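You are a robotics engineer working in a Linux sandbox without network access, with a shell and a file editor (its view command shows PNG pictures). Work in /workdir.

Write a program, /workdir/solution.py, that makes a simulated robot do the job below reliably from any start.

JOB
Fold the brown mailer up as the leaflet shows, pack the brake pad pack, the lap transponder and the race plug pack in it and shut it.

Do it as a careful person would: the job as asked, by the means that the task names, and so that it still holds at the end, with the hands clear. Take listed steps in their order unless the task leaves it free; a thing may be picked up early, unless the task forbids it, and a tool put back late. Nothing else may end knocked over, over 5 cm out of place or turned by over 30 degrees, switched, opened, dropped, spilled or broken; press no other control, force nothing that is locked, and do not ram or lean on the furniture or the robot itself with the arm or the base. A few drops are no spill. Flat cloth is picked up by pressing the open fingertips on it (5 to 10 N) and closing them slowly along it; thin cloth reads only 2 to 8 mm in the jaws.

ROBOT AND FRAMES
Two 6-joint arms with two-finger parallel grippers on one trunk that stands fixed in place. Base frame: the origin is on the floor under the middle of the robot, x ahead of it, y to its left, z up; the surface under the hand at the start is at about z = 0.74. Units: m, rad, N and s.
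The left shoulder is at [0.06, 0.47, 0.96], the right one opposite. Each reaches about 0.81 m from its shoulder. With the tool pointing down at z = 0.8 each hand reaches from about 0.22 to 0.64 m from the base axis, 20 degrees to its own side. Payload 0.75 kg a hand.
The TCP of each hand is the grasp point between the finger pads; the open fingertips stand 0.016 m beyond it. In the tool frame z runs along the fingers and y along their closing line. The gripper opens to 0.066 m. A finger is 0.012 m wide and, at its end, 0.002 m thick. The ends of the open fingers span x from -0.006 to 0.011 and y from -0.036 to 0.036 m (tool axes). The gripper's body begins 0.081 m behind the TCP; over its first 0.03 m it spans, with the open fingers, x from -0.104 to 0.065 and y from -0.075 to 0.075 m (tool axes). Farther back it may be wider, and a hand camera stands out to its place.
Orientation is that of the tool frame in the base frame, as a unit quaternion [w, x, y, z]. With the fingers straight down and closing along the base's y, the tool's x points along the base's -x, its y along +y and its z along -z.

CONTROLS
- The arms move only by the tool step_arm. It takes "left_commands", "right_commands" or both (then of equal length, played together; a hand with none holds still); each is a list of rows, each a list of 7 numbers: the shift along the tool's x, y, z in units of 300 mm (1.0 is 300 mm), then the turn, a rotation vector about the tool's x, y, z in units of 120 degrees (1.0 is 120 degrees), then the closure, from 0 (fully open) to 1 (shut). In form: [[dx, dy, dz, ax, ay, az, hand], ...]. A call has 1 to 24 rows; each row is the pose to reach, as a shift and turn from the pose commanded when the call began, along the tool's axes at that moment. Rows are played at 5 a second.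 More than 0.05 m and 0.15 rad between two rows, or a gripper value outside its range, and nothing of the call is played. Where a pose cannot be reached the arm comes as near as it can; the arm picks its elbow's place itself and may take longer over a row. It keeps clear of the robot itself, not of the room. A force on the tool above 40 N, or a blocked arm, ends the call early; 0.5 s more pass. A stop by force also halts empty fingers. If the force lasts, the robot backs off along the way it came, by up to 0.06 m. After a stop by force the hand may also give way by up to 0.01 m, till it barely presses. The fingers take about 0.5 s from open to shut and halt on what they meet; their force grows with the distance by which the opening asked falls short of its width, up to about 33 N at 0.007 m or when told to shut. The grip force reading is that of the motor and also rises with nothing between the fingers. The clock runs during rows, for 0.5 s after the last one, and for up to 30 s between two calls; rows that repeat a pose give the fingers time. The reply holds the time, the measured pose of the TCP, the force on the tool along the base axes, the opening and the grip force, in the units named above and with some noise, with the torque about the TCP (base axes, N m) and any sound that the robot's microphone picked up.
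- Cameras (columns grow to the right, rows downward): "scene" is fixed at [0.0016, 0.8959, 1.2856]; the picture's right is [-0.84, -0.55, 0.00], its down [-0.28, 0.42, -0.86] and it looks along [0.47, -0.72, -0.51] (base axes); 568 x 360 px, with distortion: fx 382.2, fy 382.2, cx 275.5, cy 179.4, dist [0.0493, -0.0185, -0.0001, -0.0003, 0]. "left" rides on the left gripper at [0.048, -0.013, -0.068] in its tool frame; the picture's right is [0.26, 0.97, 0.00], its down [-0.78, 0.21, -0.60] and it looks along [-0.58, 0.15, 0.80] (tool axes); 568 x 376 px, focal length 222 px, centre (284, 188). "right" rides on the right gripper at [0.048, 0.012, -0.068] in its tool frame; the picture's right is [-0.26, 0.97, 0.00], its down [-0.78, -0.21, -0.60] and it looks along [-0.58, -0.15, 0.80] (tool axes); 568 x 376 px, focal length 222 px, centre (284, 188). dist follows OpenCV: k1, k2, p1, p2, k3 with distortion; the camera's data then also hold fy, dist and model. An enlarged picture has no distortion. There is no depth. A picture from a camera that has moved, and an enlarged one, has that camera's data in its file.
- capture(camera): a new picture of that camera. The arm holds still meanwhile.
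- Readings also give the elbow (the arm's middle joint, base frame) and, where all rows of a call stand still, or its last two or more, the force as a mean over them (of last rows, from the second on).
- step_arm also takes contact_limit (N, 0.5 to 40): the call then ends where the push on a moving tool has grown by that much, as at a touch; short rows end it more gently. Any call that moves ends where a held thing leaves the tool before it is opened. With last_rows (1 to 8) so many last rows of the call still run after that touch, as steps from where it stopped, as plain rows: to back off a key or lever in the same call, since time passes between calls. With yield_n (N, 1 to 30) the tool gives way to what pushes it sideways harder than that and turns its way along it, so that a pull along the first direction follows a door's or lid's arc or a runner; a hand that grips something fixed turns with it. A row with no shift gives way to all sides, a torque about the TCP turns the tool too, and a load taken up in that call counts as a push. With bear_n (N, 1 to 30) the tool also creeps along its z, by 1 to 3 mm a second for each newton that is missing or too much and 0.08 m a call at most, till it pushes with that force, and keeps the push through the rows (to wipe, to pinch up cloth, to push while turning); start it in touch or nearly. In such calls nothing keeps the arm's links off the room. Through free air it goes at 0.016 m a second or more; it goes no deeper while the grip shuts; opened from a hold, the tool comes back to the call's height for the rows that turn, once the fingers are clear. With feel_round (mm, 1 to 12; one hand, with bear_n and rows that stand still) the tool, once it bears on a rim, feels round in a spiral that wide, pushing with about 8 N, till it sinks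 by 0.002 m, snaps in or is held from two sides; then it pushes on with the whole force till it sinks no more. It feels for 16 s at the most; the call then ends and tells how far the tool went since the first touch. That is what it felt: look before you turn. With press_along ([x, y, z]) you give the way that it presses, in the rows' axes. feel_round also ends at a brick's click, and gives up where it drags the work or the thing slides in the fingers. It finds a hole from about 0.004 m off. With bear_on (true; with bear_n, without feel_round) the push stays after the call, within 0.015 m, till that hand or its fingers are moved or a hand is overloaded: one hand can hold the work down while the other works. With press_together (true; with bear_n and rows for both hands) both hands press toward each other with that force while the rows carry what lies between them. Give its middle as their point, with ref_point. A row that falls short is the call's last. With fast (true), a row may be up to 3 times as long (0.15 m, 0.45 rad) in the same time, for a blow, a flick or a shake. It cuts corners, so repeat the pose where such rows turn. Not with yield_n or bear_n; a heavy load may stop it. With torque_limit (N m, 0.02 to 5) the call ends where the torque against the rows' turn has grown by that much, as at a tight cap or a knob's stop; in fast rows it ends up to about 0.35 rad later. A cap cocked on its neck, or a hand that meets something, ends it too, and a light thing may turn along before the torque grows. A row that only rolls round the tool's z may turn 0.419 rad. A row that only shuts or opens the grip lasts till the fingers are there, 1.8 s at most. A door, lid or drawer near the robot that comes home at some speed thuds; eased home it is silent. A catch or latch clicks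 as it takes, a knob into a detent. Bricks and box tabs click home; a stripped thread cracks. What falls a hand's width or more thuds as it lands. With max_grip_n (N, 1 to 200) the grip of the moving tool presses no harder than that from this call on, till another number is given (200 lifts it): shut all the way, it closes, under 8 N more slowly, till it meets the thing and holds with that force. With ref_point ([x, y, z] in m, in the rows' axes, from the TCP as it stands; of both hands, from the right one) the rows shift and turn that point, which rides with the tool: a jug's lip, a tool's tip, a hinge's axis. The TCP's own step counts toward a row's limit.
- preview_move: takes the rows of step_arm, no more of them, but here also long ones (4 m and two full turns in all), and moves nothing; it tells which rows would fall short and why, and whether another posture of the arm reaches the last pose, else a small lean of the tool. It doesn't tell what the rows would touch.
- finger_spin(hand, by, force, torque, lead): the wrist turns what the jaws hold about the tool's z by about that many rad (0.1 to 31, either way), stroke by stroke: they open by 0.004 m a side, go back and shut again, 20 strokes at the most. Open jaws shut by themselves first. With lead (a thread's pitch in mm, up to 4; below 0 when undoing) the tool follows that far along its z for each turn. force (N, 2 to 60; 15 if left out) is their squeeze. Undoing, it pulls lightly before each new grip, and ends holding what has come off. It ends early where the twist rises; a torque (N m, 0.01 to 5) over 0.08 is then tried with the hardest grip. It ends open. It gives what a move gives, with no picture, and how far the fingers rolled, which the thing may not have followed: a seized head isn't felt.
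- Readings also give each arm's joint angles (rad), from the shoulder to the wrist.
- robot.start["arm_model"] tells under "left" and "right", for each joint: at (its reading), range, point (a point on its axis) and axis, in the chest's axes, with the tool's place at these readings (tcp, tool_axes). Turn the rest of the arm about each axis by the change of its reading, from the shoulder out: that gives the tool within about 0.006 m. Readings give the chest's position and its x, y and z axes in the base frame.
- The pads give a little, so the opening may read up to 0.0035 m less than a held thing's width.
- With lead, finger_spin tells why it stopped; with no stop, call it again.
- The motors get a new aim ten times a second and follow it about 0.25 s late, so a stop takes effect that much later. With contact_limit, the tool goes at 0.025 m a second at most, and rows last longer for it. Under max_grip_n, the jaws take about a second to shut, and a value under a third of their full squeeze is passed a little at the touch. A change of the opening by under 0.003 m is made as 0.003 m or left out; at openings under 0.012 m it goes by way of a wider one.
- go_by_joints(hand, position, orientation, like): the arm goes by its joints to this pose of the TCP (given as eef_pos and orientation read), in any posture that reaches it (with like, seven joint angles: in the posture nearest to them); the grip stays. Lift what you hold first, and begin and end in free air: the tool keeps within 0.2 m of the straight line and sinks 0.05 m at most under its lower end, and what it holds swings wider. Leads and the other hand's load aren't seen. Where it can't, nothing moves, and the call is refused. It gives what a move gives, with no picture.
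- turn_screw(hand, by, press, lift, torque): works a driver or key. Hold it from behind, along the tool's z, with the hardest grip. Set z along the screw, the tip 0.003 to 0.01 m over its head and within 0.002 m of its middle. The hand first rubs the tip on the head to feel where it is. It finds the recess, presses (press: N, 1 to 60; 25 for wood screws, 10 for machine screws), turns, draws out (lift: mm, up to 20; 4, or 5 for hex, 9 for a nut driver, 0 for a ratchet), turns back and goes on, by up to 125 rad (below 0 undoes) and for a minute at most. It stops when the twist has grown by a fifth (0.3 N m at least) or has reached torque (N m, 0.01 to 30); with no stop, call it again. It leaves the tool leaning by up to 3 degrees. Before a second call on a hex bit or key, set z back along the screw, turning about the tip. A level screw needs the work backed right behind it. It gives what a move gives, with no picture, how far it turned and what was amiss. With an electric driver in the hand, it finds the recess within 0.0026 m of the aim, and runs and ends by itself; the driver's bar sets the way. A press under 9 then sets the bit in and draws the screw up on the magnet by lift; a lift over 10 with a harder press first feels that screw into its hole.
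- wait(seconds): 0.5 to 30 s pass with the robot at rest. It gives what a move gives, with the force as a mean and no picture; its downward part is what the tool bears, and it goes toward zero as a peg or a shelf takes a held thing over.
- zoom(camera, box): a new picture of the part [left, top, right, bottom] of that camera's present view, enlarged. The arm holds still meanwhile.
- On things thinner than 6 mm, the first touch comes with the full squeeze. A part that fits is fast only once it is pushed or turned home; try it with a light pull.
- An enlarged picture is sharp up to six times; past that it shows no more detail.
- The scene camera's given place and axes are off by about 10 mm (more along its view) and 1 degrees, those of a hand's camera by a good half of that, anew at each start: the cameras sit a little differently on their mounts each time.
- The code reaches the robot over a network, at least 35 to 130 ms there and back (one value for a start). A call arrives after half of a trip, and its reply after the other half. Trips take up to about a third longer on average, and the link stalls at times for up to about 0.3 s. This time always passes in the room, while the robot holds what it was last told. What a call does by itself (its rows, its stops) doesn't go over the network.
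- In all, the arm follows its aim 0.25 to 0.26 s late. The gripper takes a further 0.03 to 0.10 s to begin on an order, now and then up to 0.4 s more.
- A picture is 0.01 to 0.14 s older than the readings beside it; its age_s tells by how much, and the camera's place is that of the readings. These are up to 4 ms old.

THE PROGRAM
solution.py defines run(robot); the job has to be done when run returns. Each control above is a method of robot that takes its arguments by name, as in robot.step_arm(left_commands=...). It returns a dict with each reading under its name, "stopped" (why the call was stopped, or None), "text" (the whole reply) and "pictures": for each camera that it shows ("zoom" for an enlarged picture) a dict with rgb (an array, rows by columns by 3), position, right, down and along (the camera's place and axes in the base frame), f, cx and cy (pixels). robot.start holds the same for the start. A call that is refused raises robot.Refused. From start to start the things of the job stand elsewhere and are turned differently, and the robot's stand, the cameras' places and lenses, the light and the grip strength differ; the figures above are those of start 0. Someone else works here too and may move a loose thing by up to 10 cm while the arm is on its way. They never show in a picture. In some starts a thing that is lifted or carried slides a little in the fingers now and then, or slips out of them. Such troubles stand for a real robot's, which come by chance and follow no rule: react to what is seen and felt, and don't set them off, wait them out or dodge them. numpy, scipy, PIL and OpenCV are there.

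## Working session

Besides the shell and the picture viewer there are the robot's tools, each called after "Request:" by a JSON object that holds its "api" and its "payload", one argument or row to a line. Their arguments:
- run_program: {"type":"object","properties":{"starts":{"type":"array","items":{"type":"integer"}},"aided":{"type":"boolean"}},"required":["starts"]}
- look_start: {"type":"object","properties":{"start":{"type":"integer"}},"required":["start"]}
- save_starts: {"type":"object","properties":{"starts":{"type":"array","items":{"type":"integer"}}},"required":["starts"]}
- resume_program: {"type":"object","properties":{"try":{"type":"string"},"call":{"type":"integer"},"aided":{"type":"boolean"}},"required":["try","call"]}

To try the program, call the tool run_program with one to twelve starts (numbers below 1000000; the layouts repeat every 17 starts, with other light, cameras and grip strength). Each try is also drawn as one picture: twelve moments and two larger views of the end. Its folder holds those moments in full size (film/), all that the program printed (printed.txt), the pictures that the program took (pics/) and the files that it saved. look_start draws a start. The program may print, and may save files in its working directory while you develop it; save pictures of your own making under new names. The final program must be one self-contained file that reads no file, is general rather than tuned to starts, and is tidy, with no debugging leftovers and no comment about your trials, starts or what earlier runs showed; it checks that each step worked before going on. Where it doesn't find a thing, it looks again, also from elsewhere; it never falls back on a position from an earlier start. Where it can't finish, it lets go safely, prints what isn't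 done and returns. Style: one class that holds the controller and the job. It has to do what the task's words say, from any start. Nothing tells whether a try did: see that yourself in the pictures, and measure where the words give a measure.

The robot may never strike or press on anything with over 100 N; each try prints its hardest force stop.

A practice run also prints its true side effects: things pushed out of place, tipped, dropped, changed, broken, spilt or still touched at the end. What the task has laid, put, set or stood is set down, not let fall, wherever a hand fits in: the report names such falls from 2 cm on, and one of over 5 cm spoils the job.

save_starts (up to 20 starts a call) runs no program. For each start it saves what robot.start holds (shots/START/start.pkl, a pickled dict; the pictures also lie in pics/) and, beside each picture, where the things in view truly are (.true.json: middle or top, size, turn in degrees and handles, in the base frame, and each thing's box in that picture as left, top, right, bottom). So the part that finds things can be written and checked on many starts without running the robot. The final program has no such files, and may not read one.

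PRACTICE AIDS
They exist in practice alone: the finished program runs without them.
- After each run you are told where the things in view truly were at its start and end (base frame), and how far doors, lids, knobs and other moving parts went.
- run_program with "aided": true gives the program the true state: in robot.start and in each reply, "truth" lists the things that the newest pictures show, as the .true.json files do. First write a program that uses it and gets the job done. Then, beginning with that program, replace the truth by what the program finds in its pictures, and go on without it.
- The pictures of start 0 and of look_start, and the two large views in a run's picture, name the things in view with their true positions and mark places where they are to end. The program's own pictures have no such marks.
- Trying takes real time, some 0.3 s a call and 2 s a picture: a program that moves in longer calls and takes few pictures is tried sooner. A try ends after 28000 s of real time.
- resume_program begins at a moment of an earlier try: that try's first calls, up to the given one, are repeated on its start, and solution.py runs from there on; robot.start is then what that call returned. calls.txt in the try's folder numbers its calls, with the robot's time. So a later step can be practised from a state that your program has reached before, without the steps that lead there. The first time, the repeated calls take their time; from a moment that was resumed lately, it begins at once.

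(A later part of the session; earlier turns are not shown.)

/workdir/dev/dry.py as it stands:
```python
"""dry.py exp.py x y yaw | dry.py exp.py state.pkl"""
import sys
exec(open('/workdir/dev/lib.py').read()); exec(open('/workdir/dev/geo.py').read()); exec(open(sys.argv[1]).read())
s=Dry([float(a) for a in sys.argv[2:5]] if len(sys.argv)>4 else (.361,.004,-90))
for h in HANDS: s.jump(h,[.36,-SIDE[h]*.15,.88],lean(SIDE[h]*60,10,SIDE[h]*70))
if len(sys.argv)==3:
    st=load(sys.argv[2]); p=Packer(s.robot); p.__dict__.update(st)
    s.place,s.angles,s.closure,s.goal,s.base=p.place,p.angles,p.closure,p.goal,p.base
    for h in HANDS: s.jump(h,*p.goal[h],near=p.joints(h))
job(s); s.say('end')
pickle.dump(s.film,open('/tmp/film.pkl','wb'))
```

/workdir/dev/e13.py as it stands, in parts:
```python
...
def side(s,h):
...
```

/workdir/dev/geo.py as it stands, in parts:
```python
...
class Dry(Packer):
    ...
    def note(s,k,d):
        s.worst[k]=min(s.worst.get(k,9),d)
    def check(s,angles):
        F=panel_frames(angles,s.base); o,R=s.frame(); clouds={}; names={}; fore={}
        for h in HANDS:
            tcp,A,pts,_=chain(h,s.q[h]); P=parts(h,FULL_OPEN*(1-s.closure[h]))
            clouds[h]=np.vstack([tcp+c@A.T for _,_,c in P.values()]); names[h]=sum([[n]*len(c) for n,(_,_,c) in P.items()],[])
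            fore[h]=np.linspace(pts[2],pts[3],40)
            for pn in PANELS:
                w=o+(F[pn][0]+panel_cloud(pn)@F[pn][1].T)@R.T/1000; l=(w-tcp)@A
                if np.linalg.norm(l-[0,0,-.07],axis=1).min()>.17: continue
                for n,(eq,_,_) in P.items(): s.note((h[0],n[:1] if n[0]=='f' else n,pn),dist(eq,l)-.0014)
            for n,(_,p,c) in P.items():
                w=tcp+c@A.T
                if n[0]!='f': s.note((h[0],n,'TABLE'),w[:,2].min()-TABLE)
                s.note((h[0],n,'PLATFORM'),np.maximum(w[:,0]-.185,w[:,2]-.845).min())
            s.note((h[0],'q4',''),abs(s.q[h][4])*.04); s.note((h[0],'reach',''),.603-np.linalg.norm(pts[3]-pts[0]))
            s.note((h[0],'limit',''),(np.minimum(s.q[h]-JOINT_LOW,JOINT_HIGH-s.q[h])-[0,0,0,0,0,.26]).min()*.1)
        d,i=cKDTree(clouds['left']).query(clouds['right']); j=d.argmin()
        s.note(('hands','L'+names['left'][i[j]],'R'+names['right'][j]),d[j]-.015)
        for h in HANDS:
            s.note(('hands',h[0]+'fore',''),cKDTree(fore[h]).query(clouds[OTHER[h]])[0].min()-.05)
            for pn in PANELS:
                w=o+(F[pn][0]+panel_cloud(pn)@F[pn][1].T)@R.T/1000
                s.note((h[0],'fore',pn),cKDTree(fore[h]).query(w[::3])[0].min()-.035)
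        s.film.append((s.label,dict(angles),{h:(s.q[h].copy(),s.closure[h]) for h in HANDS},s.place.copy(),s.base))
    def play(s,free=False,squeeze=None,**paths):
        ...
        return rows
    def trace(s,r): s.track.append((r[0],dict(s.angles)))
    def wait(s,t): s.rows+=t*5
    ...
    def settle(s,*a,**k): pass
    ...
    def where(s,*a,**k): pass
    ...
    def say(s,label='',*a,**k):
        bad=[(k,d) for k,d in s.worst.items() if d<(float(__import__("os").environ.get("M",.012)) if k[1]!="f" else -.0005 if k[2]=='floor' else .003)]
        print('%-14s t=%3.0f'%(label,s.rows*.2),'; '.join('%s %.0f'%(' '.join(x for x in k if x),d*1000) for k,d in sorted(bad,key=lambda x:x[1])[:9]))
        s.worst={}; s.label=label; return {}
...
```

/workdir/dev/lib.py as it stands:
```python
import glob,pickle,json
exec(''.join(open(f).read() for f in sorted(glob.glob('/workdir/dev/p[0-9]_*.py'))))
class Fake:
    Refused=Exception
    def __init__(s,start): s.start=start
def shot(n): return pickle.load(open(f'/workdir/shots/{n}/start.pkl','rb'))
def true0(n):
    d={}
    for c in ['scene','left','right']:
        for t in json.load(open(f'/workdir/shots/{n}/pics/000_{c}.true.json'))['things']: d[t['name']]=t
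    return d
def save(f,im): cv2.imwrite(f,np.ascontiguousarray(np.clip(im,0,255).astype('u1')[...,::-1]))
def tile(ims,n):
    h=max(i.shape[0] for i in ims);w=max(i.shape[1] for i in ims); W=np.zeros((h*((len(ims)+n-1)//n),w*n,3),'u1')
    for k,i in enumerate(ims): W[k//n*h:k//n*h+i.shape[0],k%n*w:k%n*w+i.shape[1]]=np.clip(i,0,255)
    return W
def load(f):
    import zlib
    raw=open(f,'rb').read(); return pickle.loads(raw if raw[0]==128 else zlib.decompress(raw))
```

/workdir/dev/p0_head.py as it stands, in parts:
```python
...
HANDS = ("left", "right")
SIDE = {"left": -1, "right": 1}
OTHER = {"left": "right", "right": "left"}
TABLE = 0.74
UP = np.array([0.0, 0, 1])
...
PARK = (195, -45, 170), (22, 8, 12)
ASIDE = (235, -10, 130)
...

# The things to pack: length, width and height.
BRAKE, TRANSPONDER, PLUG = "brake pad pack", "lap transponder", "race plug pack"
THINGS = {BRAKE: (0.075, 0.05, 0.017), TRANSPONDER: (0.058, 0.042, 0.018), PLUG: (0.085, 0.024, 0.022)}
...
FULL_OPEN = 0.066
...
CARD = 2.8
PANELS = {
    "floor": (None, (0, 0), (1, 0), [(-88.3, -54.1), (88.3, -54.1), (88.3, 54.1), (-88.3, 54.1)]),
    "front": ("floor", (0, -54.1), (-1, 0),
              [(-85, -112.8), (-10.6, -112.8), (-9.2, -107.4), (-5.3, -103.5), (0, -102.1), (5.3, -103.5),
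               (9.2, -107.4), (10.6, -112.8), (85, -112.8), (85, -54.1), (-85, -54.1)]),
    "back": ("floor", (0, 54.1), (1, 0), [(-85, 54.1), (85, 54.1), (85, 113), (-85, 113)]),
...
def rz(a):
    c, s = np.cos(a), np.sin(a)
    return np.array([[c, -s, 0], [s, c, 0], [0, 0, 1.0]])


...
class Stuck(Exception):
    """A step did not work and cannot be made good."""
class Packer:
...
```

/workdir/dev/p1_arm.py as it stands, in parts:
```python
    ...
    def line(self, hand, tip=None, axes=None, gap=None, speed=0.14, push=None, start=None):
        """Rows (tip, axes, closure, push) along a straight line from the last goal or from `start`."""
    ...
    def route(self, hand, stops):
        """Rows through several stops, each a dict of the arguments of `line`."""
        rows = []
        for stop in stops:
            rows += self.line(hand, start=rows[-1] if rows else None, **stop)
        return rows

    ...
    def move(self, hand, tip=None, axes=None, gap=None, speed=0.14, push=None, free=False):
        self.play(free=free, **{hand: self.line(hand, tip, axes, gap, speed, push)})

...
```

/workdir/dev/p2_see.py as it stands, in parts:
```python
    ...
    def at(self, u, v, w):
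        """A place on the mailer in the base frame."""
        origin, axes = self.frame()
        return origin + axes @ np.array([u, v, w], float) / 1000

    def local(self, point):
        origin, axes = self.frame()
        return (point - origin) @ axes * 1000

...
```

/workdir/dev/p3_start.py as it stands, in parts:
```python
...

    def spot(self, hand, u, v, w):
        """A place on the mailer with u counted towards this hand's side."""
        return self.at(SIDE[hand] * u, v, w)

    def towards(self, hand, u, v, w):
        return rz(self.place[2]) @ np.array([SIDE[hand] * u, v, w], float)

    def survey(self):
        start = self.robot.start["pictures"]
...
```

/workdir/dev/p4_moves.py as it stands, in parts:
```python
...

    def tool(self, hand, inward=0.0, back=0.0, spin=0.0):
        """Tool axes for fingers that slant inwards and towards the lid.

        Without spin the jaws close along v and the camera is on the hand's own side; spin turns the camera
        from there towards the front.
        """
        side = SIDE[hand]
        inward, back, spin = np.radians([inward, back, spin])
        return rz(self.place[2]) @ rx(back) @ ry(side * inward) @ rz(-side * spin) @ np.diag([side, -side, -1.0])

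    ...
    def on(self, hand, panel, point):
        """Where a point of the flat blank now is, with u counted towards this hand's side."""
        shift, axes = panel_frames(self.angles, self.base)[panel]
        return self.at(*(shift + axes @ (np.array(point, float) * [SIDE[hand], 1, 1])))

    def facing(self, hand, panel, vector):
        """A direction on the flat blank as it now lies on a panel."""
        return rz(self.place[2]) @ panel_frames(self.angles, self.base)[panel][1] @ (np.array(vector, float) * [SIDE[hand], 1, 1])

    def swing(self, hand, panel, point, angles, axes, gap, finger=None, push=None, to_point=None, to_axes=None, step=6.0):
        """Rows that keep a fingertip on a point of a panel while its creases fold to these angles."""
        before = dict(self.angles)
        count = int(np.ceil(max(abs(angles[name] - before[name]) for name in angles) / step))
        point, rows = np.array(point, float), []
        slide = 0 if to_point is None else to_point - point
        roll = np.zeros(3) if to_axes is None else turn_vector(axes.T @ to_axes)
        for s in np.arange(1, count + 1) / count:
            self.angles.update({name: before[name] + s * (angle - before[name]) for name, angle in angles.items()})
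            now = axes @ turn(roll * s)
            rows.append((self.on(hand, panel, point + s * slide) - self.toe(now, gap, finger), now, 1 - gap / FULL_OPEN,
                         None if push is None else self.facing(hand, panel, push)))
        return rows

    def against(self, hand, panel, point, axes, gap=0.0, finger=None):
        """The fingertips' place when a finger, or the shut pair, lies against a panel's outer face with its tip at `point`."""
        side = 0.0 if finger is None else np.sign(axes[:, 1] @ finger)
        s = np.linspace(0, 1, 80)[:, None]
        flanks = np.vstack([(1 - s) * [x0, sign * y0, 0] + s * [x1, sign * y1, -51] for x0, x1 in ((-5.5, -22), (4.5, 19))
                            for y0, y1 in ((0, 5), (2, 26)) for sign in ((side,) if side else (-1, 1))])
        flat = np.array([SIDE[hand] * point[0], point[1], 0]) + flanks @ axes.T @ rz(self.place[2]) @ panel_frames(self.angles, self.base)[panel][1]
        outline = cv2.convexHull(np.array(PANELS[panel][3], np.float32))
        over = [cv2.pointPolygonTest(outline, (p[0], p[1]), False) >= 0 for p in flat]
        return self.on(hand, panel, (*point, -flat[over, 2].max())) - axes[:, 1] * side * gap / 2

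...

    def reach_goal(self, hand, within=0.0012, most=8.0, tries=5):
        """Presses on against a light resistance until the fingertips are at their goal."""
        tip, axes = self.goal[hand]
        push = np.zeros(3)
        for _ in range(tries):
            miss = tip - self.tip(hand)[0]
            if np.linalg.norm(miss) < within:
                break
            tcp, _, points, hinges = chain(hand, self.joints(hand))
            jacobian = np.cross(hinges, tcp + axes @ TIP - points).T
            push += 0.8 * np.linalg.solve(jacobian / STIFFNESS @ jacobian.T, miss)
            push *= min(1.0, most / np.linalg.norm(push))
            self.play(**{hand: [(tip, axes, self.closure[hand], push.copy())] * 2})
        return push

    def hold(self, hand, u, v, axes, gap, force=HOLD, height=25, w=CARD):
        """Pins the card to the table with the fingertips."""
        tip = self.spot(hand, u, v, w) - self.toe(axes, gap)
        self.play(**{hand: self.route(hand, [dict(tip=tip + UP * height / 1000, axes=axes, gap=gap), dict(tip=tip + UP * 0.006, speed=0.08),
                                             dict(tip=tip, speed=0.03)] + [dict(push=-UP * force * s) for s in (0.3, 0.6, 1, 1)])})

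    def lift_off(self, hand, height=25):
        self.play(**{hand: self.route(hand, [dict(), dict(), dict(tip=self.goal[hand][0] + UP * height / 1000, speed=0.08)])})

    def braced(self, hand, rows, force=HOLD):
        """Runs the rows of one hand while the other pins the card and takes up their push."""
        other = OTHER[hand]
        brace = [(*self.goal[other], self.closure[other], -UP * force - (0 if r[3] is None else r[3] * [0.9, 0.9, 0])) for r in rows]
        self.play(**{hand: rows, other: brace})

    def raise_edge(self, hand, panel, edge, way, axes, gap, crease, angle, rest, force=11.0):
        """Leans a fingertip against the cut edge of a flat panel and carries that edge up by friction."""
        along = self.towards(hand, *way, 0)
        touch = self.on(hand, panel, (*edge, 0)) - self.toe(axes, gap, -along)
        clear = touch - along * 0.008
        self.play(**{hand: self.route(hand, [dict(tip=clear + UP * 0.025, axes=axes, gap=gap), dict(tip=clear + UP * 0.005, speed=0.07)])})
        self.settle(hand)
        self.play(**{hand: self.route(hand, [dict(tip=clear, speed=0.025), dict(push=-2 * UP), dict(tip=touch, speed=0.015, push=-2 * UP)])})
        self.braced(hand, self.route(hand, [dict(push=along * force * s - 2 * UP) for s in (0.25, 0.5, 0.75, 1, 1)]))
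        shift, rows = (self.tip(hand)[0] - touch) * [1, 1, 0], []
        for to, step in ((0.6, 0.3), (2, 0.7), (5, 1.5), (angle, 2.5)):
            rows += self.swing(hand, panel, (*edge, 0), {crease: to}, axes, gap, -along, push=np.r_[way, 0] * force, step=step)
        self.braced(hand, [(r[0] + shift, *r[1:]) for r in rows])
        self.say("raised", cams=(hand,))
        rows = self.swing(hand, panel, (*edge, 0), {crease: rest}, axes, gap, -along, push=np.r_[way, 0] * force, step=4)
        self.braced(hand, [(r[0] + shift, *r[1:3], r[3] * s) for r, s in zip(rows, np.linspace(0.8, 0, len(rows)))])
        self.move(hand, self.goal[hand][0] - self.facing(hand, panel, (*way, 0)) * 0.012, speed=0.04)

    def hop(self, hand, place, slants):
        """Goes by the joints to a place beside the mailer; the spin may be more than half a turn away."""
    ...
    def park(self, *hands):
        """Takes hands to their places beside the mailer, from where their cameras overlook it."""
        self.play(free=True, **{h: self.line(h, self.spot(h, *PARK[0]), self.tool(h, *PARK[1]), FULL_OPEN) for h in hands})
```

```bash
cd /workdir && cat > dev/p6_fold.py <<'E'

    # ---------------------------------------------------------------- front and back walls

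    def start_front(self, hand):
        """Lifts the blank's front edge, gets a finger under it and breaks the front crease over that finger."""
        other, front = OTHER[hand], self.towards(hand, 0, -1, 0)
        lifter, holder = self.tool(hand, 0, 7, 0), self.tool(other, 39, 0, 0)
        self.play(**{other: self.line(other, self.spot(other, 15, 92, 60), holder, 0.03),
                     hand: self.line(hand, self.spot(hand, 10, -78, 60), lifter, FULL_OPEN)})
        self.hold(other, 0, 92, holder, 0.03)
        self.base = "back"
        self.observe("back", cameras=[hand])
        for angle, force in ((42, 11), (46, 13), (50, 14), (50, 15)):
            if self.angles["back"] > 11.5:
                break
            self.raise_edge(hand, "front", (0, -103.7), (0, 1), lifter, "back", angle, 15, force)
            self.observe("back", cameras=[hand])
        if self.angles["back"] < 7:
            raise Stuck("the front edge did not come up")
        axes, point = self.tool(hand, 0, 23, 0), (22, -104)
        under = self.against(hand, "front", point, axes, FULL_OPEN, front) - 0.002 * UP
        self.play(**{hand: self.route(hand, [dict(tip=under + 0.012 * front + 0.008 * UP, axes=axes, speed=0.06),
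                                             dict(tip=under, speed=0.03)])})
        self.lift_off(other, 45)
        bend = np.degrees(np.arcsin(min(self.local(under + self.toe(axes, FULL_OPEN, front))[2] / 48, 0.8)))
        holder = self.tool(other, 41, 0, 0)
        floor = self.spot(other, 34, 17, CARD) - self.toe(holder, 0.036)
        self.play(**{other: self.route(other, [dict(tip=floor + 0.045 * UP, axes=holder, gap=0.036),
                                               dict(tip=floor + 0.018 * UP, speed=0.07)])})
        self.say("under", cams=(hand,))
        self.base = "floor"
        self.angles["front"] = bend
        first = (bend, (22, -101), (0, 23, 0), FULL_OPEN, 4)
        bent, push = self.against(hand, "front", first[1], axes, FULL_OPEN, front), self.facing(hand, "front", (0, 1, 4))
        ramp = np.linspace(0.1, 1, 10)
        self.play(**{hand: [(under + (bent - under) * s, axes, 0.0, push * s) for s in ramp],
                     other: [(floor + 0.018 * UP * max(1 - 1.5 * s, 0), holder, self.closure[other], -UP * 28 * s) for s in ramp]})
        self.observe("front", cameras=[hand])
        high = (72, (22, -100), (18, 20, 0), FULL_OPEN, 3)
        self.braced(hand, self.sweep(hand, "front", "front", [first, high], front, 4), 28)
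        self.wait(5)
        self.say("72", cams=(hand,))
        self.braced(hand, self.sweep(hand, "front", "front", [high, (32, (22, -101), (12, 21, 0), FULL_OPEN, 0)], front, 7))
        self.angles["front"] = 38
        self.lift_off(other, 15)

    def fold_front(self, hand, angle=152):
        """Folds the half raised front wall far enough over that it springs back to upright."""
        other, front = OTHER[hand], self.towards(hand, 0, -1, 0)
        self.hold(other, 33, 39, self.tool(other, 33, 0, 0), 0.025, height=15)
        self.observe("front", cameras=[hand])
        point = (22, -100)
        stops = [(32, (22, -101), (12, 21, 0), FULL_OPEN, 0), (70, point, (16, 25, 2), 0.06, 4), (100, point, (16, 31, 12), 0.04, 4.5),
                 (125, point, (16, 35, 18), 0.028, 5), (angle, point, (16, 38, 23), 0.018, 5)]
        self.braced(hand, self.sweep(hand, "front", "front", stops, front))
        self.wait(6)
        self.say("front over", cams=(hand,))
        back = [(*stop[:4], stop[4] * share) for stop, share in zip(stops[:0:-1], (1, 0.7, 0.2, 0))]
        self.braced(hand, self.sweep(hand, "front", "front", back, front, 7))
        self.angles.update({"front": 87, "left front ear": -12, "right front ear": -12})
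        self.move(hand, self.goal[hand][0] + self.towards(hand, 0.02, 0, 0.05))
        self.lift_off(other, 80)
        self.park(*HANDS)
        self.observe("front", "back", "left front ear", "right front ear")

    def start_back(self, hand):
        """Raises the back wall part of the way, with a finger under the tuck and the lid as a lever."""
        other, low, high = OTHER[hand], (46, 12, 0), (55, 0, 0)
        holder, axes = self.tool(other, 28, 0, 0), self.tool(hand, *low)
        self.play(**{hand: self.line(hand, self.spot(hand, 100, 200, 80), axes, 0.0),
                     other: self.line(other, self.spot(other, 20, -8, 90), holder, 0.02)})
        self.hold(other, 0, -10, holder, 0.02)
        self.observe("back", cameras=[hand])
        now = max(self.angles["back"] - 4, 3)
        stops = [(now, (62, 232), low, 0, 0), (now + 9, (59, 232), low, 0, 0.5), (now + 20, (59, 232), low, 0, 1),
                 (50, (58, 232), high, 0, 1), (72, (58, 232), high, 0, 1)]
        rows = self.sweep(hand, "tuck", "back", stops, step=3)
        rows = [(np.maximum(tip, [-1, -1, TABLE + 0.007]), *rest) for tip, *rest in rows]
        self.come(hand, rows[0], (30, 0, 45), (18, 0, 5), speed=0.04)
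        self.braced(hand, rows)
        self.wait(4)
        self.say("72", cams=(hand,))
        self.braced(hand, self.sweep(hand, "tuck", "back", [stops[-1], (28, (58, 232), high, 0, 0)]))
        self.lift_off(other, 75)

    def fold_back(self, hand, angle=151):
        """Folds the half raised back wall far enough over that it springs back to upright."""
        other, high, above = OTHER[hand], (55, 0, 0), (22, 0, 0)
        holder = self.tool(other, 32, 0, 0)
        self.move(other, self.spot(other, 190, 15, 65), holder, 0.06)
        self.hold(other, 193, 15, holder, 0.06)
        self.observe("back", cameras=[other])
        lever = [(28, (58, 232), high, 0, 0), (76, (58, 232), high, 0, 1), (120, (50, 230), (45, -10, 0), 0, 1),
                 (140, (30, 224), above, 0, 1)]
        slide = [(140, (30, 210), above, 0, 1), (angle - 6, (20, 150), above, 0, 2.5), (angle - 1, (10, 120), above, 0, 4)]
        press = [(angle - 1, (10, 112), above, 0, 4), (angle, (10, 106), above, 0, 7)]
        self.braced(hand, self.sweep(hand, "tuck", "back", lever, step=4) + self.sweep(hand, "lid", "back", slide)
                    + self.sweep(hand, "back", "back", press))
        self.wait(6)
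        self.say("back over", cams=(hand, other))
        self.braced(hand, self.sweep(hand, "lid", "back", slide[::-1]) + self.sweep(hand, "tuck", "back", lever[:0:-1]))
        self.angles.update(back=87, lid=5)
        self.move(hand, self.goal[hand][0] + self.towards(hand, 0.1, 0, 0.01))
        self.lift_off(other, 60)
        self.park(*HANDS)
        self.observe("back", "lid", "front")

    # ---------------------------------------------------------------- ears and side walls

    def fold_ear(self, hand, wall, angle):
        """Pushes an ear in, low down, where the push does not lean its wall."""
        name, (sign, heights, slants) = "%s %s ear" % (hand, wall), EAR_PUSH[wall]
        points, now = [(121, sign * (54 + height)) for height in heights], self.angles[name]
        stops = [(now - 13, points[0], slants[0], 0, 0), (now + 8, points[0], slants[0], 0, 1.5),
                 (90, points[1], slants[1], 0, 1.7), (angle, points[2], slants[2], 0, 2)]
        if wall == "back":
            self.hop(hand, ASIDE, slants[0])
        rows = self.sweep(hand, name, name, stops, step=6)
        self.come(hand, rows[0], (70, 0, 65), (30, 0, 15))
        self.braced(hand, rows)
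        self.wait(6)
        self.say(name + " over", cams=(hand,))
        self.braced(hand, self.sweep(hand, name, name, [stops[-1], (76, points[1], slants[1], 0, 0)], step=8))
        self.angles[name] = 92
        self.play(**{hand: self.route(hand, [dict(tip=self.goal[hand][0] + self.towards(hand, 0.06, 0, 0.04)),
                                             dict(tip=self.spot(hand, *ASIDE), gap=FULL_OPEN)])})
        self.hop(hand, *PARK)
        self.observe(name, wall, cameras=[hand])

    def right_wall(self, hand, wall):
        """Pushes the front or back wall upright again."""
        now = self.angles[wall]
        if wall == "front":
            rows = self.sweep(hand, wall, wall, [(now - 16, (55, -97), (25, 5, 0), 0, 0), (92, (55, -97), (25, 5, 0), 0, 1)])
            self.come(hand, rows[0], (30, 0, 50))
        else:
            rows = self.sweep(hand, hand + " wing", wall, [(now - 9, (112, 176), (55, 0, 0), 0, 0),
                                                           (88.5 - 0.55 * self.angles["lid"], (112, 176), (55, 0, 0), 0, 0.3)], step=2)
            self.come(hand, rows[0], (70, -40, 20), (45, 0, 10))
        self.braced(hand, rows + rows[-1:] + rows[::-2])
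        self.angles[wall] = 86
        self.move(hand, self.goal[hand][0] + self.towards(hand, 0.06, 0, 0.06 if wall == "front" else 0.01))
        self.park(hand)
        self.observe(wall, cameras=[hand])

    def fold_ears(self, hand):
        other = OTHER[hand]
        holder = self.tool(other, 32, 0, 0)
        self.move(other, self.spot(other, 175, 0, 70), holder, 0.06)
        self.hold(other, 162, 0, holder, 0.06)
        self.observe(cameras=[hand])
        self.fold_ear(hand, "front", 156)
        self.fold_ear(hand, "back", 158)
        for wall in ("front", "back"):
            if self.angles[wall] < 83:
                self.right_wall(hand, wall)
        self.lift_off(other, 60)
        self.park(other)

    def start_side(self, hand):
        """Lifts the edge of a side flap, wedges a finger under it and breaks its first crease."""
        creases, out = [hand + name for name in (" outer", " top", " inner")], self.towards(hand, 1, 0, 0)
        inner = creases[2]
        self.raise_edge(hand, inner, (210.5, -8), (-1, 0), self.tool(hand, 15, 0, 90), inner, 42, 12, 13)
        self.angles[inner] = 8
        self.move(hand, self.goal[hand][0] + 0.02 * UP)
        self.observe(inner, cameras=[hand])
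        slant = (45, 0, 90)
        axes = self.tool(hand, *slant)
        toe = self.toe(axes, FULL_OPEN, out)
        self.play(**{hand: self.route(hand, [dict(tip=self.spot(hand, 222, -6, 25) - toe, axes=axes),
                                             dict(tip=self.spot(hand, 220, -6, 6) - toe, speed=0.06),
                                             dict(tip=self.spot(hand, 219, -6, 2) - toe, speed=0.025),
                                             dict(tip=self.spot(hand, 203, -6, 2) - toe, speed=0.03, push=-2 * out)])})
        self.say("under", cams=(hand,))
        stops = [((1, 1, 7), (201, -6), slant, FULL_OPEN, 1), ((10, 6, 15), (197, -6), slant, FULL_OPEN, 1.4),
                 ((48, 6, 18), (194, -6), slant, FULL_OPEN, 1.4)]
        self.braced(hand, self.sweep(hand, inner, creases, stops, out))
        self.wait(2)
        self.say("48", cams=(hand,))
        self.braced(hand, self.sweep(hand, inner, creases, [stops[-1], ((12, 0, 5), (196, -6), slant, FULL_OPEN, 0)], out, 8))
        self.angles.update(zip(creases, (20, 2, 8)))
        self.move(hand, self.goal[hand][0] + 0.04 * out)
        self.observe(creases[0], inner, cameras=[hand])

    def roll_side(self, hand):
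        """Rolls a side wall over the ears, pinches it together and pushes its tabs into their slots."""
        other, out = OTHER[hand], self.towards(hand, 1, 0, 0)
        creases = [hand + name for name in (" outer", " top", " inner")]
        inner, now, above = creases[2], np.array([self.angles[name] for name in creases]), (-6, 12, -90)
        over = ((90, 62, 23), (187, -6), (38, 11, -31), 0, 3.5)
        rows = self.sweep(hand, inner, creases, [(now - [8, 0, 0], (197, -6), (47, 0, 0), 0, 0), ((45, 6, 18), (192, -6), (48, 0, 0), 0, 1.4),
                                                 ((90, 8, 20), (190, -6), (38, 8, -22), 0, 1.6), over])
        self.come(hand, rows[0], (35, 0, 12))
        self.braced(hand, rows)
        self.say("over", cams=(hand,))
        self.lift_off(other, 10)
        self.play(**{other: self.route(other, [dict(tip=self.spot(other, 50, -12, 72), axes=self.tool(other, 32, 12, -70)),
                                               dict(tip=self.spot(other, 120, -30, 100))])})
        self.park(other)
        self.observe(cameras=[other])
        stops = [((90, 65, 23), (192, -6), above, 0, 3.5), ((90, 65, 23), (192, -6), above, FULL_OPEN, 3.5),
                 ((90, 88, 25), (192, -6), above, 0.062, 3.5), ((90, 90, 45), (192, -6), above, 0.042, 3.5),
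                 ((90, 90, 62), (198, -6), (-3, 12, -90), 0.032, 2)]
        self.play(**{hand: self.sweep(hand, inner, creases, [over, stops[0]]) + self.sweep(hand, inner, creases, stops[:2], -out)})
        self.play(**{hand: [(*row[:3], row[3] * UP) for row in self.sweep(hand, inner, creases, stops[1:], -out)]})
        self.sounds = []
        self.move(hand, self.spot(hand, 75, -6, 28), self.tool(hand, 0, 12, -90), speed=0.02)
        self.say("eased", cams=(other,))
        self.play(squeeze=200, **{hand: self.route(hand, [dict(tip=self.spot(hand, 89.5 - gap / 2, -6, 28), gap=gap / 1000)
                                                          for gap in (26, 20, 14, 7, 7, 7)])})
        self.where("pinch", hand)
        for force in (14, 20, 26):
            self.play(**{hand: [(*self.goal[hand], self.closure[hand], -UP * force)] * 3})
            if "click" in self.sounds:
                break
        print("   sounds", force, self.sounds)
        self.angles.update(zip(creases, (90, 80, 99)))
        self.move(hand, self.tip(hand)[0])
        self.grip(hand, 0.035)
        self.move(hand, self.goal[hand][0] - 0.08 * self.goal[hand][1][:, 2])
        self.park(hand)
        self.observe(creases[0], inner)

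    def fold_side(self, hand):
        other = OTHER[hand]
        holder = self.tool(other, 10, 18, -86)
        self.play(**{other: self.route(other, [dict(tip=self.spot(other, 60, -35, 110), axes=holder, gap=0),
                                               dict(tip=self.spot(other, 42, -24, 60))])})
        self.hold(other, 33, -8, holder, 0.0)
        self.observe(cameras=[hand])
        self.start_side(hand)
        self.roll_side(hand)

    # ---------------------------------------------------------------- the lid

    def fold_wings(self, angle=154):
        """Breaks each wing's crease with a pinch, then squeezes both wings far over against each other."""
        wings, front = [hand + " wing" for hand in HANDS], self.towards("right", 0, -1, 0)
        grips = {hand: (hand + " wing", (92, 172), 27) for hand in HANDS}
        self.play(**{hand: self.line(hand, self.spot(hand, 160, 20, 180), self.tool(hand, 27, 4, 0)) for hand in HANDS})
        self.take(grips)
        self.bend(grips, dict(zip(wings, (0, 100))))
        self.wait(4)
        self.bend(grips, dict(zip(wings, (25, 42))))
        self.bend(grips, dict(zip(wings, (100, 42))))
        self.wait(4)
        self.bend(grips, dict.fromkeys(wings, 48))
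        self.leave(*HANDS)
        self.observe(*wings, "lid")
        stops = [(a, (112.3, 176), (58, 4, 0), 0.0055 + 0.035 * np.sin(np.radians(max(a, 55))), force)
                 for a, force in ((32, 0), (50, 1), (65, 2), (90, 3), (115, 3), (135, 3), (angle, 2))]
        rows = {hand: self.sweep(hand, hand + " wing", hand + " wing", stops, front) for hand in HANDS}
        self.play(**{hand: self.route(hand, [dict(tip=tip - 0.05 * axes[:, 2] + 0.025 * UP, axes=axes, gap=0.035),
                                             dict(tip=tip - 0.03 * axes[:, 2]), dict(tip=tip, speed=0.07)])
                     for hand, ((tip, axes, *_), *_) in rows.items()})
        self.play(**rows)
        self.wait(6)
        self.say("wings over")
        back = [(*stop[:4], 0) for stop in stops[:1:-1]]
        self.play(**{hand: self.sweep(hand, hand + " wing", hand + " wing", back, front, 8) for hand in HANDS})
        self.angles.update(dict.fromkeys(wings, 90))
        self.leave(*HANDS)
        self.park(*HANDS)
        self.observe(*wings, "lid")

    def roof(self, hand, stops):
        """Rows with one fingertip on the lid and one on the tuck.

        A stop is the two angles, the first finger's distance off the lid, the second one's from the tuck's
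        crease, and the forces on lid and tuck.
        """
        rows = []
        for first, last in zip(stops[:1] + stops, stops):
            count = int(np.abs(np.subtract(first, last)) @ [1 / 2.5, 1 / 6, 0.3, 0, 0, 0]) + 2
            for lid, tuck, off, reach, on_lid, on_tuck in np.linspace(first, last, count)[1:]:
                self.angles.update(lid=lid, tuck=tuck)
                a, b = self.on(hand, "lid", (8, 190, -off)), self.on(hand, "tuck", (8, 217.3 + reach, 0))
                span = self.local(a) - self.local(b)
                axes = self.tool(hand, 22, np.degrees(np.arctan2(span[2], span[1])), 0)
                rows.append(((a + b) / 2 - 0.005 * axes[:, 0], axes, max(1 - np.linalg.norm(a - b) / FULL_OPEN, 0),
                             self.facing(hand, "tuck", (0, 0, on_tuck)) + self.facing(hand, "lid", (0, 0, on_lid))))
                self.trace(rows[-1])
        return rows

    def shut(self, hand="right"):
        other, back = OTHER[hand], self.towards(hand, 0, 1, 0)
        self.hop(other, (200, -10, 130), (25, -5, 180))
        self.hold(other, 91.5, -22, self.tool(other, 38, 0, 180), 0.044, force=22, w=61)
        self.observe("lid", "tuck", cameras=[hand])
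        grips = {hand: ("tuck", (30, 231), 18)}
        self.move(hand, self.spot(hand, 120, 10, 245))
        self.take(grips)
        self.bend(grips, dict(tuck=105, lid=-16))
        self.wait(4)
        self.say("105")
        self.bend(grips, dict(tuck=55, lid=5))
        self.leave(hand)
        self.move(hand, self.spot(hand, 50, -25, 215), gap=FULL_OPEN)
        self.observe("lid", "tuck", cameras=[hand])
        now, point, slant = self.angles["lid"], (12, 203), (22, 5, 0)
        stops = [(now - 6, point, slant, FULL_OPEN, 0), (now + 8, point, slant, FULL_OPEN, 2), (50, point, slant, FULL_OPEN, 2.5),
                 (62, point, (22, 0, 0), FULL_OPEN, 3), (33, point, (22, -14, 0), FULL_OPEN, 0), (30, (4, 190), (22, -22, 0), FULL_OPEN, 0)]
        rows = self.sweep(hand, "lid", "lid", stops[:4], back, 3)
        self.come(hand, rows[0], (0, 0, 60))
        self.braced(hand, rows, 22)
        self.wait(2)
        self.braced(hand, self.sweep(hand, "lid", "lid", stops[3:], back), 22)
        self.say("lid bent", cams=HANDS)
        stops = [(35, 45, 5, 39, 0, 0), (38, 70, 5, 39, 0, 1.5), (41, 90, 5, 39, 0, 2), (44, 116, 4, 39, 0, 3), (50, 114, 0, 39, 0.5, 2.8),
                 (62, 110, 0, 39, 2, 2.3), (70, 102, 0, 30, 4, 1.5), (78, 90, 0, 19, 4, 0), (80, 20, 0, 22, 4, 0), (91, -15, 0, 22, 6, 0)]
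        self.braced(hand, self.roof(hand, stops[:6]), 22)
        self.say("62", cams=HANDS)
        self.braced(hand, self.roof(hand, stops[5:]), 22)
        self.wait(4)
        self.angles["tuck"] = 89
        self.lift_off(hand, 50)
        self.lift_off(other, 30)
        self.park(hand)
        self.move(other, self.spot(other, 200, -10, 130))
        self.hop(other, *PARK)
        self.observe("lid", "tuck")
E
python3 - <<'E'
p='/workdir/dev/p4_moves.py'; t=open(p).read()
a=t.index("    def raise_edge"); b=t.index("    def hop")
t=t[:a]+'''    def come(self, hand, row, *offsets, speed=0.06):
        """Approaches the pose of a row by way of these offsets from it."""
        tip, axes, closure, _ = row
        stops = [dict(tip=tip + self.towards(hand, *offset) / 1000, axes=axes, gap=FULL_OPEN * (1 - closure)) for offset in offsets]
        self.play(**{hand: self.route(hand, stops + [dict(tip=tip, speed=speed)])})

    def raise_edge(self, hand, panel, edge, way, axes, crease, angle, rest, force):
        """Leans a fingertip against the cut edge of a flat panel and carries that edge up by friction."""
        along, now = self.towards(hand, *way, 0), self.angles[crease]
        point = (*edge, -np.clip(self.local(self.on(hand, panel, (*edge, 0)))[2], 0, 4))
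        touch = self.on(hand, panel, point) - self.toe(axes, FULL_OPEN, -along)
        clear, down = touch - along * 0.008, -2 * UP * (point[2] > -4)
        self.play(**{hand: self.route(hand, [dict(tip=clear + UP * 0.025, axes=axes, gap=FULL_OPEN), dict(tip=clear + UP * 0.005, speed=0.07)])})
        self.settle(hand)
        self.play(**{hand: self.route(hand, [dict(tip=clear, speed=0.025), dict(push=down), dict(tip=touch, speed=0.015, push=down)])})
        self.braced(hand, self.route(hand, [dict(push=along * force * s + down) for s in (0.25, 0.5, 0.75, 1, 1)]))
        shift, rows, push = (self.tip(hand)[0] - touch) * [1, 1, 0], [], np.r_[way, 0] * force
        for to, step in ((now + 0.6, 0.3), (now + 2, 0.7), (now + 5, 1.5), (angle, 2.5)):
            rows += self.swing(hand, panel, point, {crease: to}, axes, FULL_OPEN, -along, push, step)
        self.braced(hand, [(row[0] + shift, *row[1:]) for row in rows])
        self.wait(3)
        self.say("raised", cams=(hand,))
        rows = self.swing(hand, panel, point, {crease: rest}, axes, FULL_OPEN, -along, push, 4)
        self.braced(hand, [(row[0] + shift, *row[1:3], row[3] * s) for row, s in zip(rows, np.linspace(0.8, 0, len(rows)))])
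        self.move(hand, self.goal[hand][0] - self.facing(hand, panel, (*way, 0)) * 0.012, speed=0.04)

    def pinched(self, hand, panel, point, slant):
        """The row in which the fingers pinch a panel at a point, slanting in from its far outer side."""
        along = self.facing(hand, panel, (-np.sin(np.radians(slant)), -np.cos(np.radians(slant)), 0))
        across = self.facing(hand, panel, (0, 0, SIDE[hand]))
        return self.on(hand, panel, (*point, CARD / 2)), np.c_[np.cross(across, along), across, along], 1.0, None

    def take(self, grips):
        """Pinches panels; a grip is the arguments of `pinched`."""
        rows = {}
        for hand, grip in grips.items():
            tip, axes = self.pinched(hand, *grip)[:2]
            rows[hand] = self.route(hand, [dict(tip=tip - 0.052 * axes[:, 2], axes=axes, gap=0.04), dict(tip=tip, speed=0.08)]
                                    + [dict(gap=0)] * 4)
        self.play(squeeze=200, **rows)

    def bend(self, grips, angles):
        """Turns pinched panels until the creases have these angles."""
        before, rows = dict(self.angles), {hand: [] for hand in grips}
        count = int(np.ceil(max(abs(angle - before[name]) for name, angle in angles.items()) / 5 + 0.01))
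        for s in np.arange(1, count + 1) / count:
            self.angles.update({name: before[name] + s * (angle - before[name]) for name, angle in angles.items()})
            for hand, grip in grips.items():
                rows[hand].append(self.pinched(hand, *grip))
                self.trace(rows[hand][-1])
        self.play(**rows)

    def leave(self, *hands):
        """Opens pinching fingers and draws them back."""
        self.play(**{h: self.route(h, [dict(gap=0.04)] * 3 + [dict(tip=self.goal[h][0] - 0.055 * self.goal[h][1][:, 2])]) for h in hands})

'''+t[b:]
a=t.index("    def swing"); b=t.index("    def against")
t=t[:a]+'''    def swing(self, hand, panel, point, angles, axes, gap, finger, push, step):
        """Rows that keep a fingertip on a point of a panel while its creases fold to these angles."""
        before, rows = dict(self.angles), []
        count = int(np.ceil(max(abs(angles[name] - before[name]) for name in angles) / step))
        for s in np.arange(1, count + 1) / count:
            self.angles.update({name: before[name] + s * (angle - before[name]) for name, angle in angles.items()})
            rows.append((self.on(hand, panel, point) - self.toe(axes, gap, finger), axes, 1 - gap / FULL_OPEN,
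                         self.facing(hand, panel, push)))
        return rows

'''+t[b:]
a=t.index("    def reach_goal"); b=t.index("    def hold")
t=t[:a]+t[b:]
t=t.replace('''    def tool(self''','''    def spot(self, hand, u, v, w):
        """A place on the mailer with u counted towards this hand's side."""
        return self.at(SIDE[hand] * u, v, w)

    def towards(self, hand, u, v, w):
        return rz(self.place[2]) @ np.array([SIDE[hand] * u, v, w], float)

    def tool(self''',1)
open(p,'w').write(t)
p='/workdir/dev/p0_head.py'; t=open(p).read()
t=t.replace('''
# The things to pack''','''
# How the ears are pushed: their side of the floor, the fingertip's heights and the tool's slants along the way.
EAR_PUSH = {"front": (-1, (16, 14, 12), ((48, -10, -22), (32, 4, -53), (28, -13, -78))),
            "back": (1, (23, 15, 12), ((52, -14, 235), (45, 1, 265), (44, 20, 288)))}

# The things to pack''')
open(p,'w').write(t)
p='/workdir/dev/geo.py'; t=open(p).read()
t=t.replace("    def trace(s,r):","""    def observe(s,*a,**k): s.say('obs '+' '.join(a)[:9])
    def sweep(s,*a,**k):
        s.pre=dict(s.angles); return Packer.sweep(s,*a,**k)
    def come(s,*a,**k):
        keep,tr=s.angles,s.track; s.angles=s.pre; s.track=[]; Packer.come(s,*a,**k); s.angles,s.track=keep,tr
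    def trace(s,r):""")
t=t.replace("            s.note((h[0],'q4'","            low=clouds[h][clouds[h][:,2]<TABLE+.032]; s.__dict__.setdefault('low',[]).append(((low-o)@R)[::7,:2])\n            s.note((h[0],'q4'")
open(p,'w').write(t)
E
cat > /tmp/j.py <<'E'
def job(s):
    s.park(*HANDS); s.say('park'); s.start_front('right'); s.fold_front('right'); s.angles['back']=8; s.start_back('left'); s.fold_back('left')
E
time python3 dev/dry.py /tmp/j.py 0.36 0 -90 | cut -c1-230
```

```text
park           t=  4 
obs back       t=  8 l f back 0; l f lid 2
raised         t= 20 r rail front -12; r f front -11; r house front -10; r house left front ear -9; r f floor -9; l f back 0; l f lid 2; r rail PLATFORM 6; hands Lrail Rrail 12
obs back       t= 23 r f front -1; l f back 0; l f lid 2
under          t= 28 r rail PLATFORM -3; r f front 0; l f back 0; r f+c PLATFORM 0; l f lid 2; r f+ PLATFORM 7
obs front      t= 30 r rail PLATFORM -3; r f front -0; r f+c PLATFORM 7; hands Lhouse Rrail 12
72             t= 38 r f front -0; r rail PLATFORM 1; l rail left front ear 11; hands Lhouse Rrail 12
obs front      t= 43 r rail PLATFORM -2; r f front -1; l f back 1; l rail left front ear 11; r f+c PLATFORM 11
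front over     t= 55 r rail PLATFORM -2; r f front -1; l f back 1; r f+c PLATFORM 11; l rail left front ear 12
obs front bac  t= 63 r f front 0; l f back 1
obs back       t= 68 
72             t= 80 l f tuck -6; l f lid -4; l f left wing 2; l limit 4; r rail lid 10
obs back       t= 89 l f tuck -1; r f right inner 1; l limit 5; r rail lid 10
back over      t=104 l f tuck -1; l f lid -0; l f back -0; r f right inner 1; l limit 5
obs back lid   t=114 l f tuck -1; l f lid -0; r f right inner 1
end            t=114 
real	0m8.965s
user	0m9.021s
sys	0m0.076s
```

```bash
cd /workdir && cat > /tmp/j.py <<'E'
def job(s):
    s.park(*HANDS); s.say('park')
    s.angles.update({'front':87,'back':87,'lid':5,'left front ear':-12,'right front ear':-12})
    for h in HANDS[::-1]: s.fold_ears(h)
    for h in HANDS[::-1]: s.fold_side(h)
    s.fold_wings(); s.shut()
    P=np.vstack(s.low)*1000; 
    for u in range(100,400,25):
        k=np.abs(np.abs(P[:,0])-u-12.5)<12.5
        if k.any(): print(u,P[k,1].min().round(),P[k,1].max().round())
E
python3 dev/dry.py /tmp/j.py 0.375 0 -90 | cut -c1-200; cat > /tmp/j2.py <<'E'
def job(s):
    s.say=lambda *a,**k: None
    s.park(*HANDS); s.worst={}; s.start_front('right'); s.fold_front('right'); s.angles['back']=8; s.start_back('left'); s.fold_back('left')
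    print(sys.argv[2:],'; '.join('%s %.0f'%(' '.join(k),d*1000) for k,d in sorted(s.worst.items(),key=lambda x:x[1]) if d<.006 and (k[2] in ('PLATFORM','','jump') or k[0]=='hands')))
    if sys.argv[2:]==['0.365','0','-90']:
      P=np.vstack(s.low)*1000
      for u in range(100,400,25):
        k=np.abs(np.abs(P[:,0])-u-12.5)<12.5
        if k.any(): print(u,P[k,1].min().round(),P[k,1].max().round())
E
for a in "0.365 0 -90" "0.375 0 -90" "0.385 0 -90" "0.375 0.02 -90" "0.365 0.04 -90" "0.365 0.07 -90" "0.365 0 -75" "0.365 0.03 -75" "0.36 0 -65" "0.36 -0.03 -60" "0.35 -0.03 -50" "0.375 0 -84"; do echo $a; done | xargs -P2 -L1 python3 dev/dry.py /tmp/j2.py
```

```text
park           t=  4 
obs            t=  7 l f left inner 1
right front ear over t= 23 r f right front ear -5; l f left inner 1; r rail right wing 6; r cam right wing 7; r rail lid 8
obs right fro  t= 28 r f right front ear -0; l f left inner 1; r rail right wing 7; r rail lid 7; r cam right wing 7; r cam right back ear 12
right back ear over t= 43 r f right back ear -1; l f left inner 1; r cam right wing 10; r rail right wing 10; r rail lid 11; r wrist right wing 12
obs right bac  t= 48 r f right back ear 0; l f left inner 1; r cam right wing 10; r rail lid 11; r wrist right wing 12
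obs            t= 55 l f left inner 1; r f right inner 1
left front ear over t= 71 l f left front ear -5; r f right inner 1; l rail left wing 6; l cam left wing 7; l rail lid 8
obs left fron  t= 75 l f left front ear -0; r f right inner 1; l rail left wing 7; l rail lid 7; l cam left wing 7; l cam left back ear 12
left back ear over t= 91 l f left back ear -1; r f right inner 1; l cam left wing 10; l rail left wing 10; l rail lid 11
obs left back  t= 96 l f left back ear -0; r f right inner 1; l cam left wing 10; l rail lid 11
obs            t=106 r f right inner 1
raised         t=120 r f right inner -1
obs right inn  t=124 r f right inner -1
under          t=126 r f right inner -0
48             t=132 r f right inner -1
obs right out  t=135 r f right inner -0
over           t=146 r f right inner -0; l rail right inner 8; r rail tuck 10; hands Lrail Rf- 11
obs            t=153 r f right inner 0; r rail tuck 10; hands Lrail Rf- 11
eased          t=162 r f right inner -0; r f right outer 1; r f right top 3; r rail tuck 4; r rail lid 11; r cam lid 12
   sounds 26 []
obs right out  t=174 r f right inner -5; r f right front ear -1; r f right outer -0; r f right top 1
obs            t=181 
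raised         t=195 l f left inner -1
obs left inne  t=199 l f left inner -1
under          t=202 l f left inner -0
48             t=207 l f left inner -1
obs left oute  t=210 l f left inner -0
over           t=222 l f left inner -0; r rail left inner 8; l rail tuck 10; hands Lf+ Rrail 11
obs            t=228 l f left inner 1; l rail tuck 10; hands Lf+ Rrail 11
eased          t=238 l f left inner -0; l f left outer 1; l f left top 3; l rail tuck 4; l rail lid 11; l cam lid 12
   sounds 26 []
obs left oute  t=250 l f left inner -5; l f left front ear -1; l f left outer -0; l f left top 1
obs left wing  t=277 r f right wing -1; l f left wing -1
wings over     t=292 r f right wing -0; l f left wing -0; r f lid 1; l f lid 1
obs left wing  t=299 r f right wing -0; l f left wing -0; l f lid 1; r f lid 1
obs lid tuck   t=302 l f left outer 1; l f left top 1
105            t=315 r f tuck -1; l f left outer 1; l f left top 1
obs lid tuck   t=320 r f tuck -1; l f left outer 1; l f left top 1
lid bent       t=333 r f tuck -2; r f lid -0; l f left outer 1; l f left top 1; l cam tuck 10
62             t=339 r f tuck 0; r f lid 0; l f left outer 1; l f left top 1
obs lid tuck   t=357 r f tuck -1; r f lid -0; l f left outer 1; l f left top 1
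100 -107.0 93.0
125 -110.0 101.0
150 -108.0 96.0
175 -92.0 87.0
200 -99.0 131.0
225 -77.0 146.0
250 -27.0 120.0
275 -27.0 17.0
300 -30.0 -6.0
end            t=357 
['0.375', '0', '-90'] l UNREACHABLE  -1000; l limit  1; r rail PLATFORM 4
['0.365', '0', '-90'] r rail PLATFORM -0; l limit  2; r f+c PLATFORM 4
100 13.0 247.0
125 -7.0 227.0
150 205.0 233.0
175 -29.0 230.0
200 -29.0 63.0
['0.385', '0', '-90'] l UNREACHABLE  -1000; l limit  0
['0.375', '0.02', '-90'] l limit  1; r rail PLATFORM 4
['0.365', '0.04', '-90'] r rail PLATFORM -0; r f+c PLATFORM 4
['0.365', '0.07', '-90'] r UNREACHABLE  -1000; r rail PLATFORM -0; r reach  -0; r f+c PLATFORM 4
['0.365', '0', '-75'] r rail PLATFORM 2
['0.365', '0.03', '-75'] r rail PLATFORM 2
['0.36', '0', '-65'] l FLIP  -1; r q4  3; r rail PLATFORM 4
['0.36', '-0.03', '-60'] l UNREACHABLE  -1000; r UNREACHABLE  -1000; hands Lhouse Rhouse -2; l FLIP  -1; r FLIP  -1; r q4  2; l q4  2; r limit  2; l limit  3
['0.375', '0', '-84'] r rail PLATFORM 4
['0.35', '-0.03', '-50'] l UNREACHABLE  -1000; l FLIP  -1; l q4  1; r limit  2
```

```bash
cd /workdir && python3 - <<'E'
p='/workdir/dev/p6_fold.py'; t=open(p).read()
a=t.index("    def start_back"); b=t.index("    def fold_back")
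t=t[:a]+'''    def start_back(self, hand):
        """Raises the back wall part of the way, with a finger under a wing and the lid as a lever."""
        other, wing, slant = OTHER[hand], hand + " wing", (47, 0, 0)
        holder = self.tool(other, 28, 0, 0)
        self.play(**{hand: self.line(hand, self.spot(hand, 165, 150, 90), self.tool(hand, 30, 0, 0), FULL_OPEN),
                     other: self.line(other, self.spot(other, 20, -8, 90), holder, 0.02)})
        self.hold(other, 0, -10, holder, 0.02)
        self.observe("back", cameras=[hand])
        now = max(self.angles["back"] - 3, 3)
        stops = [(now, (115, 180), slant, 0, 0), (now + 9, (112, 180), slant, 0, 1), (50, (112, 180), (55, 0, 0), 0, 1.5),
                 (74, (112, 180), (55, -5, 0), 0, 1.5)]
        rows = [(np.maximum(tip, [-1, -1, TABLE + 0.007]), *rest) for tip, *rest in self.sweep(hand, wing, "back", stops, step=3)]
        self.come(hand, rows[0], (35, 0, 40), (22, 0, 3), speed=0.04)
        self.braced(hand, rows)
        self.wait(4)
        self.say("72", cams=(hand,))
        self.braced(hand, self.sweep(hand, wing, "back", [stops[-1], (22, (112, 180), (52, 0, 0), 0, 0)]))
        self.angles["back"] = 29
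        self.move(hand, self.goal[hand][0] + self.towards(hand, 0.045, 0, 0.01))
        self.lift_off(other, 75)

'''+t[b:]
t=t.replace('''        self.observe("back", cameras=[other])
        lever = [(28, (58, 232), high, 0, 0), (76''','''        self.observe("back", cameras=HANDS)
        now = self.angles["back"]
        lever = [(now - 4, (58, 234), high, 0, 0), (now + 8, (58, 234), high, 0, 0.7), (max(now + 10, 76)''')
t=t.replace('''        self.braced(hand, self.sweep(hand, "tuck", "back", lever, step=4) + self.sweep(hand, "lid", "back", slide)
                    + self.sweep(hand, "back", "back", press))
''','''        rows = self.sweep(hand, "tuck", "back", lever, step=4)
        self.come(hand, rows[0], (85, 0, 25), (30, 0, 5))
        self.braced(hand, rows + self.sweep(hand, "lid", "back", slide) + self.sweep(hand, "back", "back", press))
''').replace("lever[:0:-1]","lever[:1:-1]")
open(p,'w').write(t)
E
sed -i 's/TABLE+.032/TABLE+.026/' dev/geo.py
cat > /tmp/j3.py <<'E'
def job(s):
    s.park(*HANDS); s.angles.update(back=8,front=87); s.say('park'); s.start_back('left'); s.fold_back('left')
    s.angles.update({n:92 for n in PANELS if 'ear' in n}); s.say=lambda *a,**k: None; s.fold_side('right')
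    P=np.vstack(s.low)*1000; 
    for u in range(100,400,25):
        k=np.abs(np.abs(P[:,0])-u-12.5)<12.5
        if k.any(): print(u,P[k,1].min().round(),P[k,1].max().round())
E
python3 dev/dry.py /tmp/j3.py 0.385 0 -90 | cut -c1-200
```

```text
park           t=  4 
obs back       t=  8 
72             t= 20 l f left wing -5; r rail lid 8; l limit 11; r rail right wing 11
obs back       t= 30 l f left wing -2; r f right inner 1; r rail lid 8; r rail right wing 11
back over      t= 48 l UNREACHABLE -1000; l f tuck -1; l f lid -0; l f back -0; r f right inner 1; l limit 1; l reach 11
obs back lid   t= 58 l f tuck -1; l f lid -0; r f right inner 1
   sounds 26 []
100 175.0 195.0
125 -13.0 203.0
150 -13.0 211.0
175 -25.0 199.0
200 -29.0 187.0
225 -23.0 183.0
250 -27.0 185.0
275 -30.0 17.0
```

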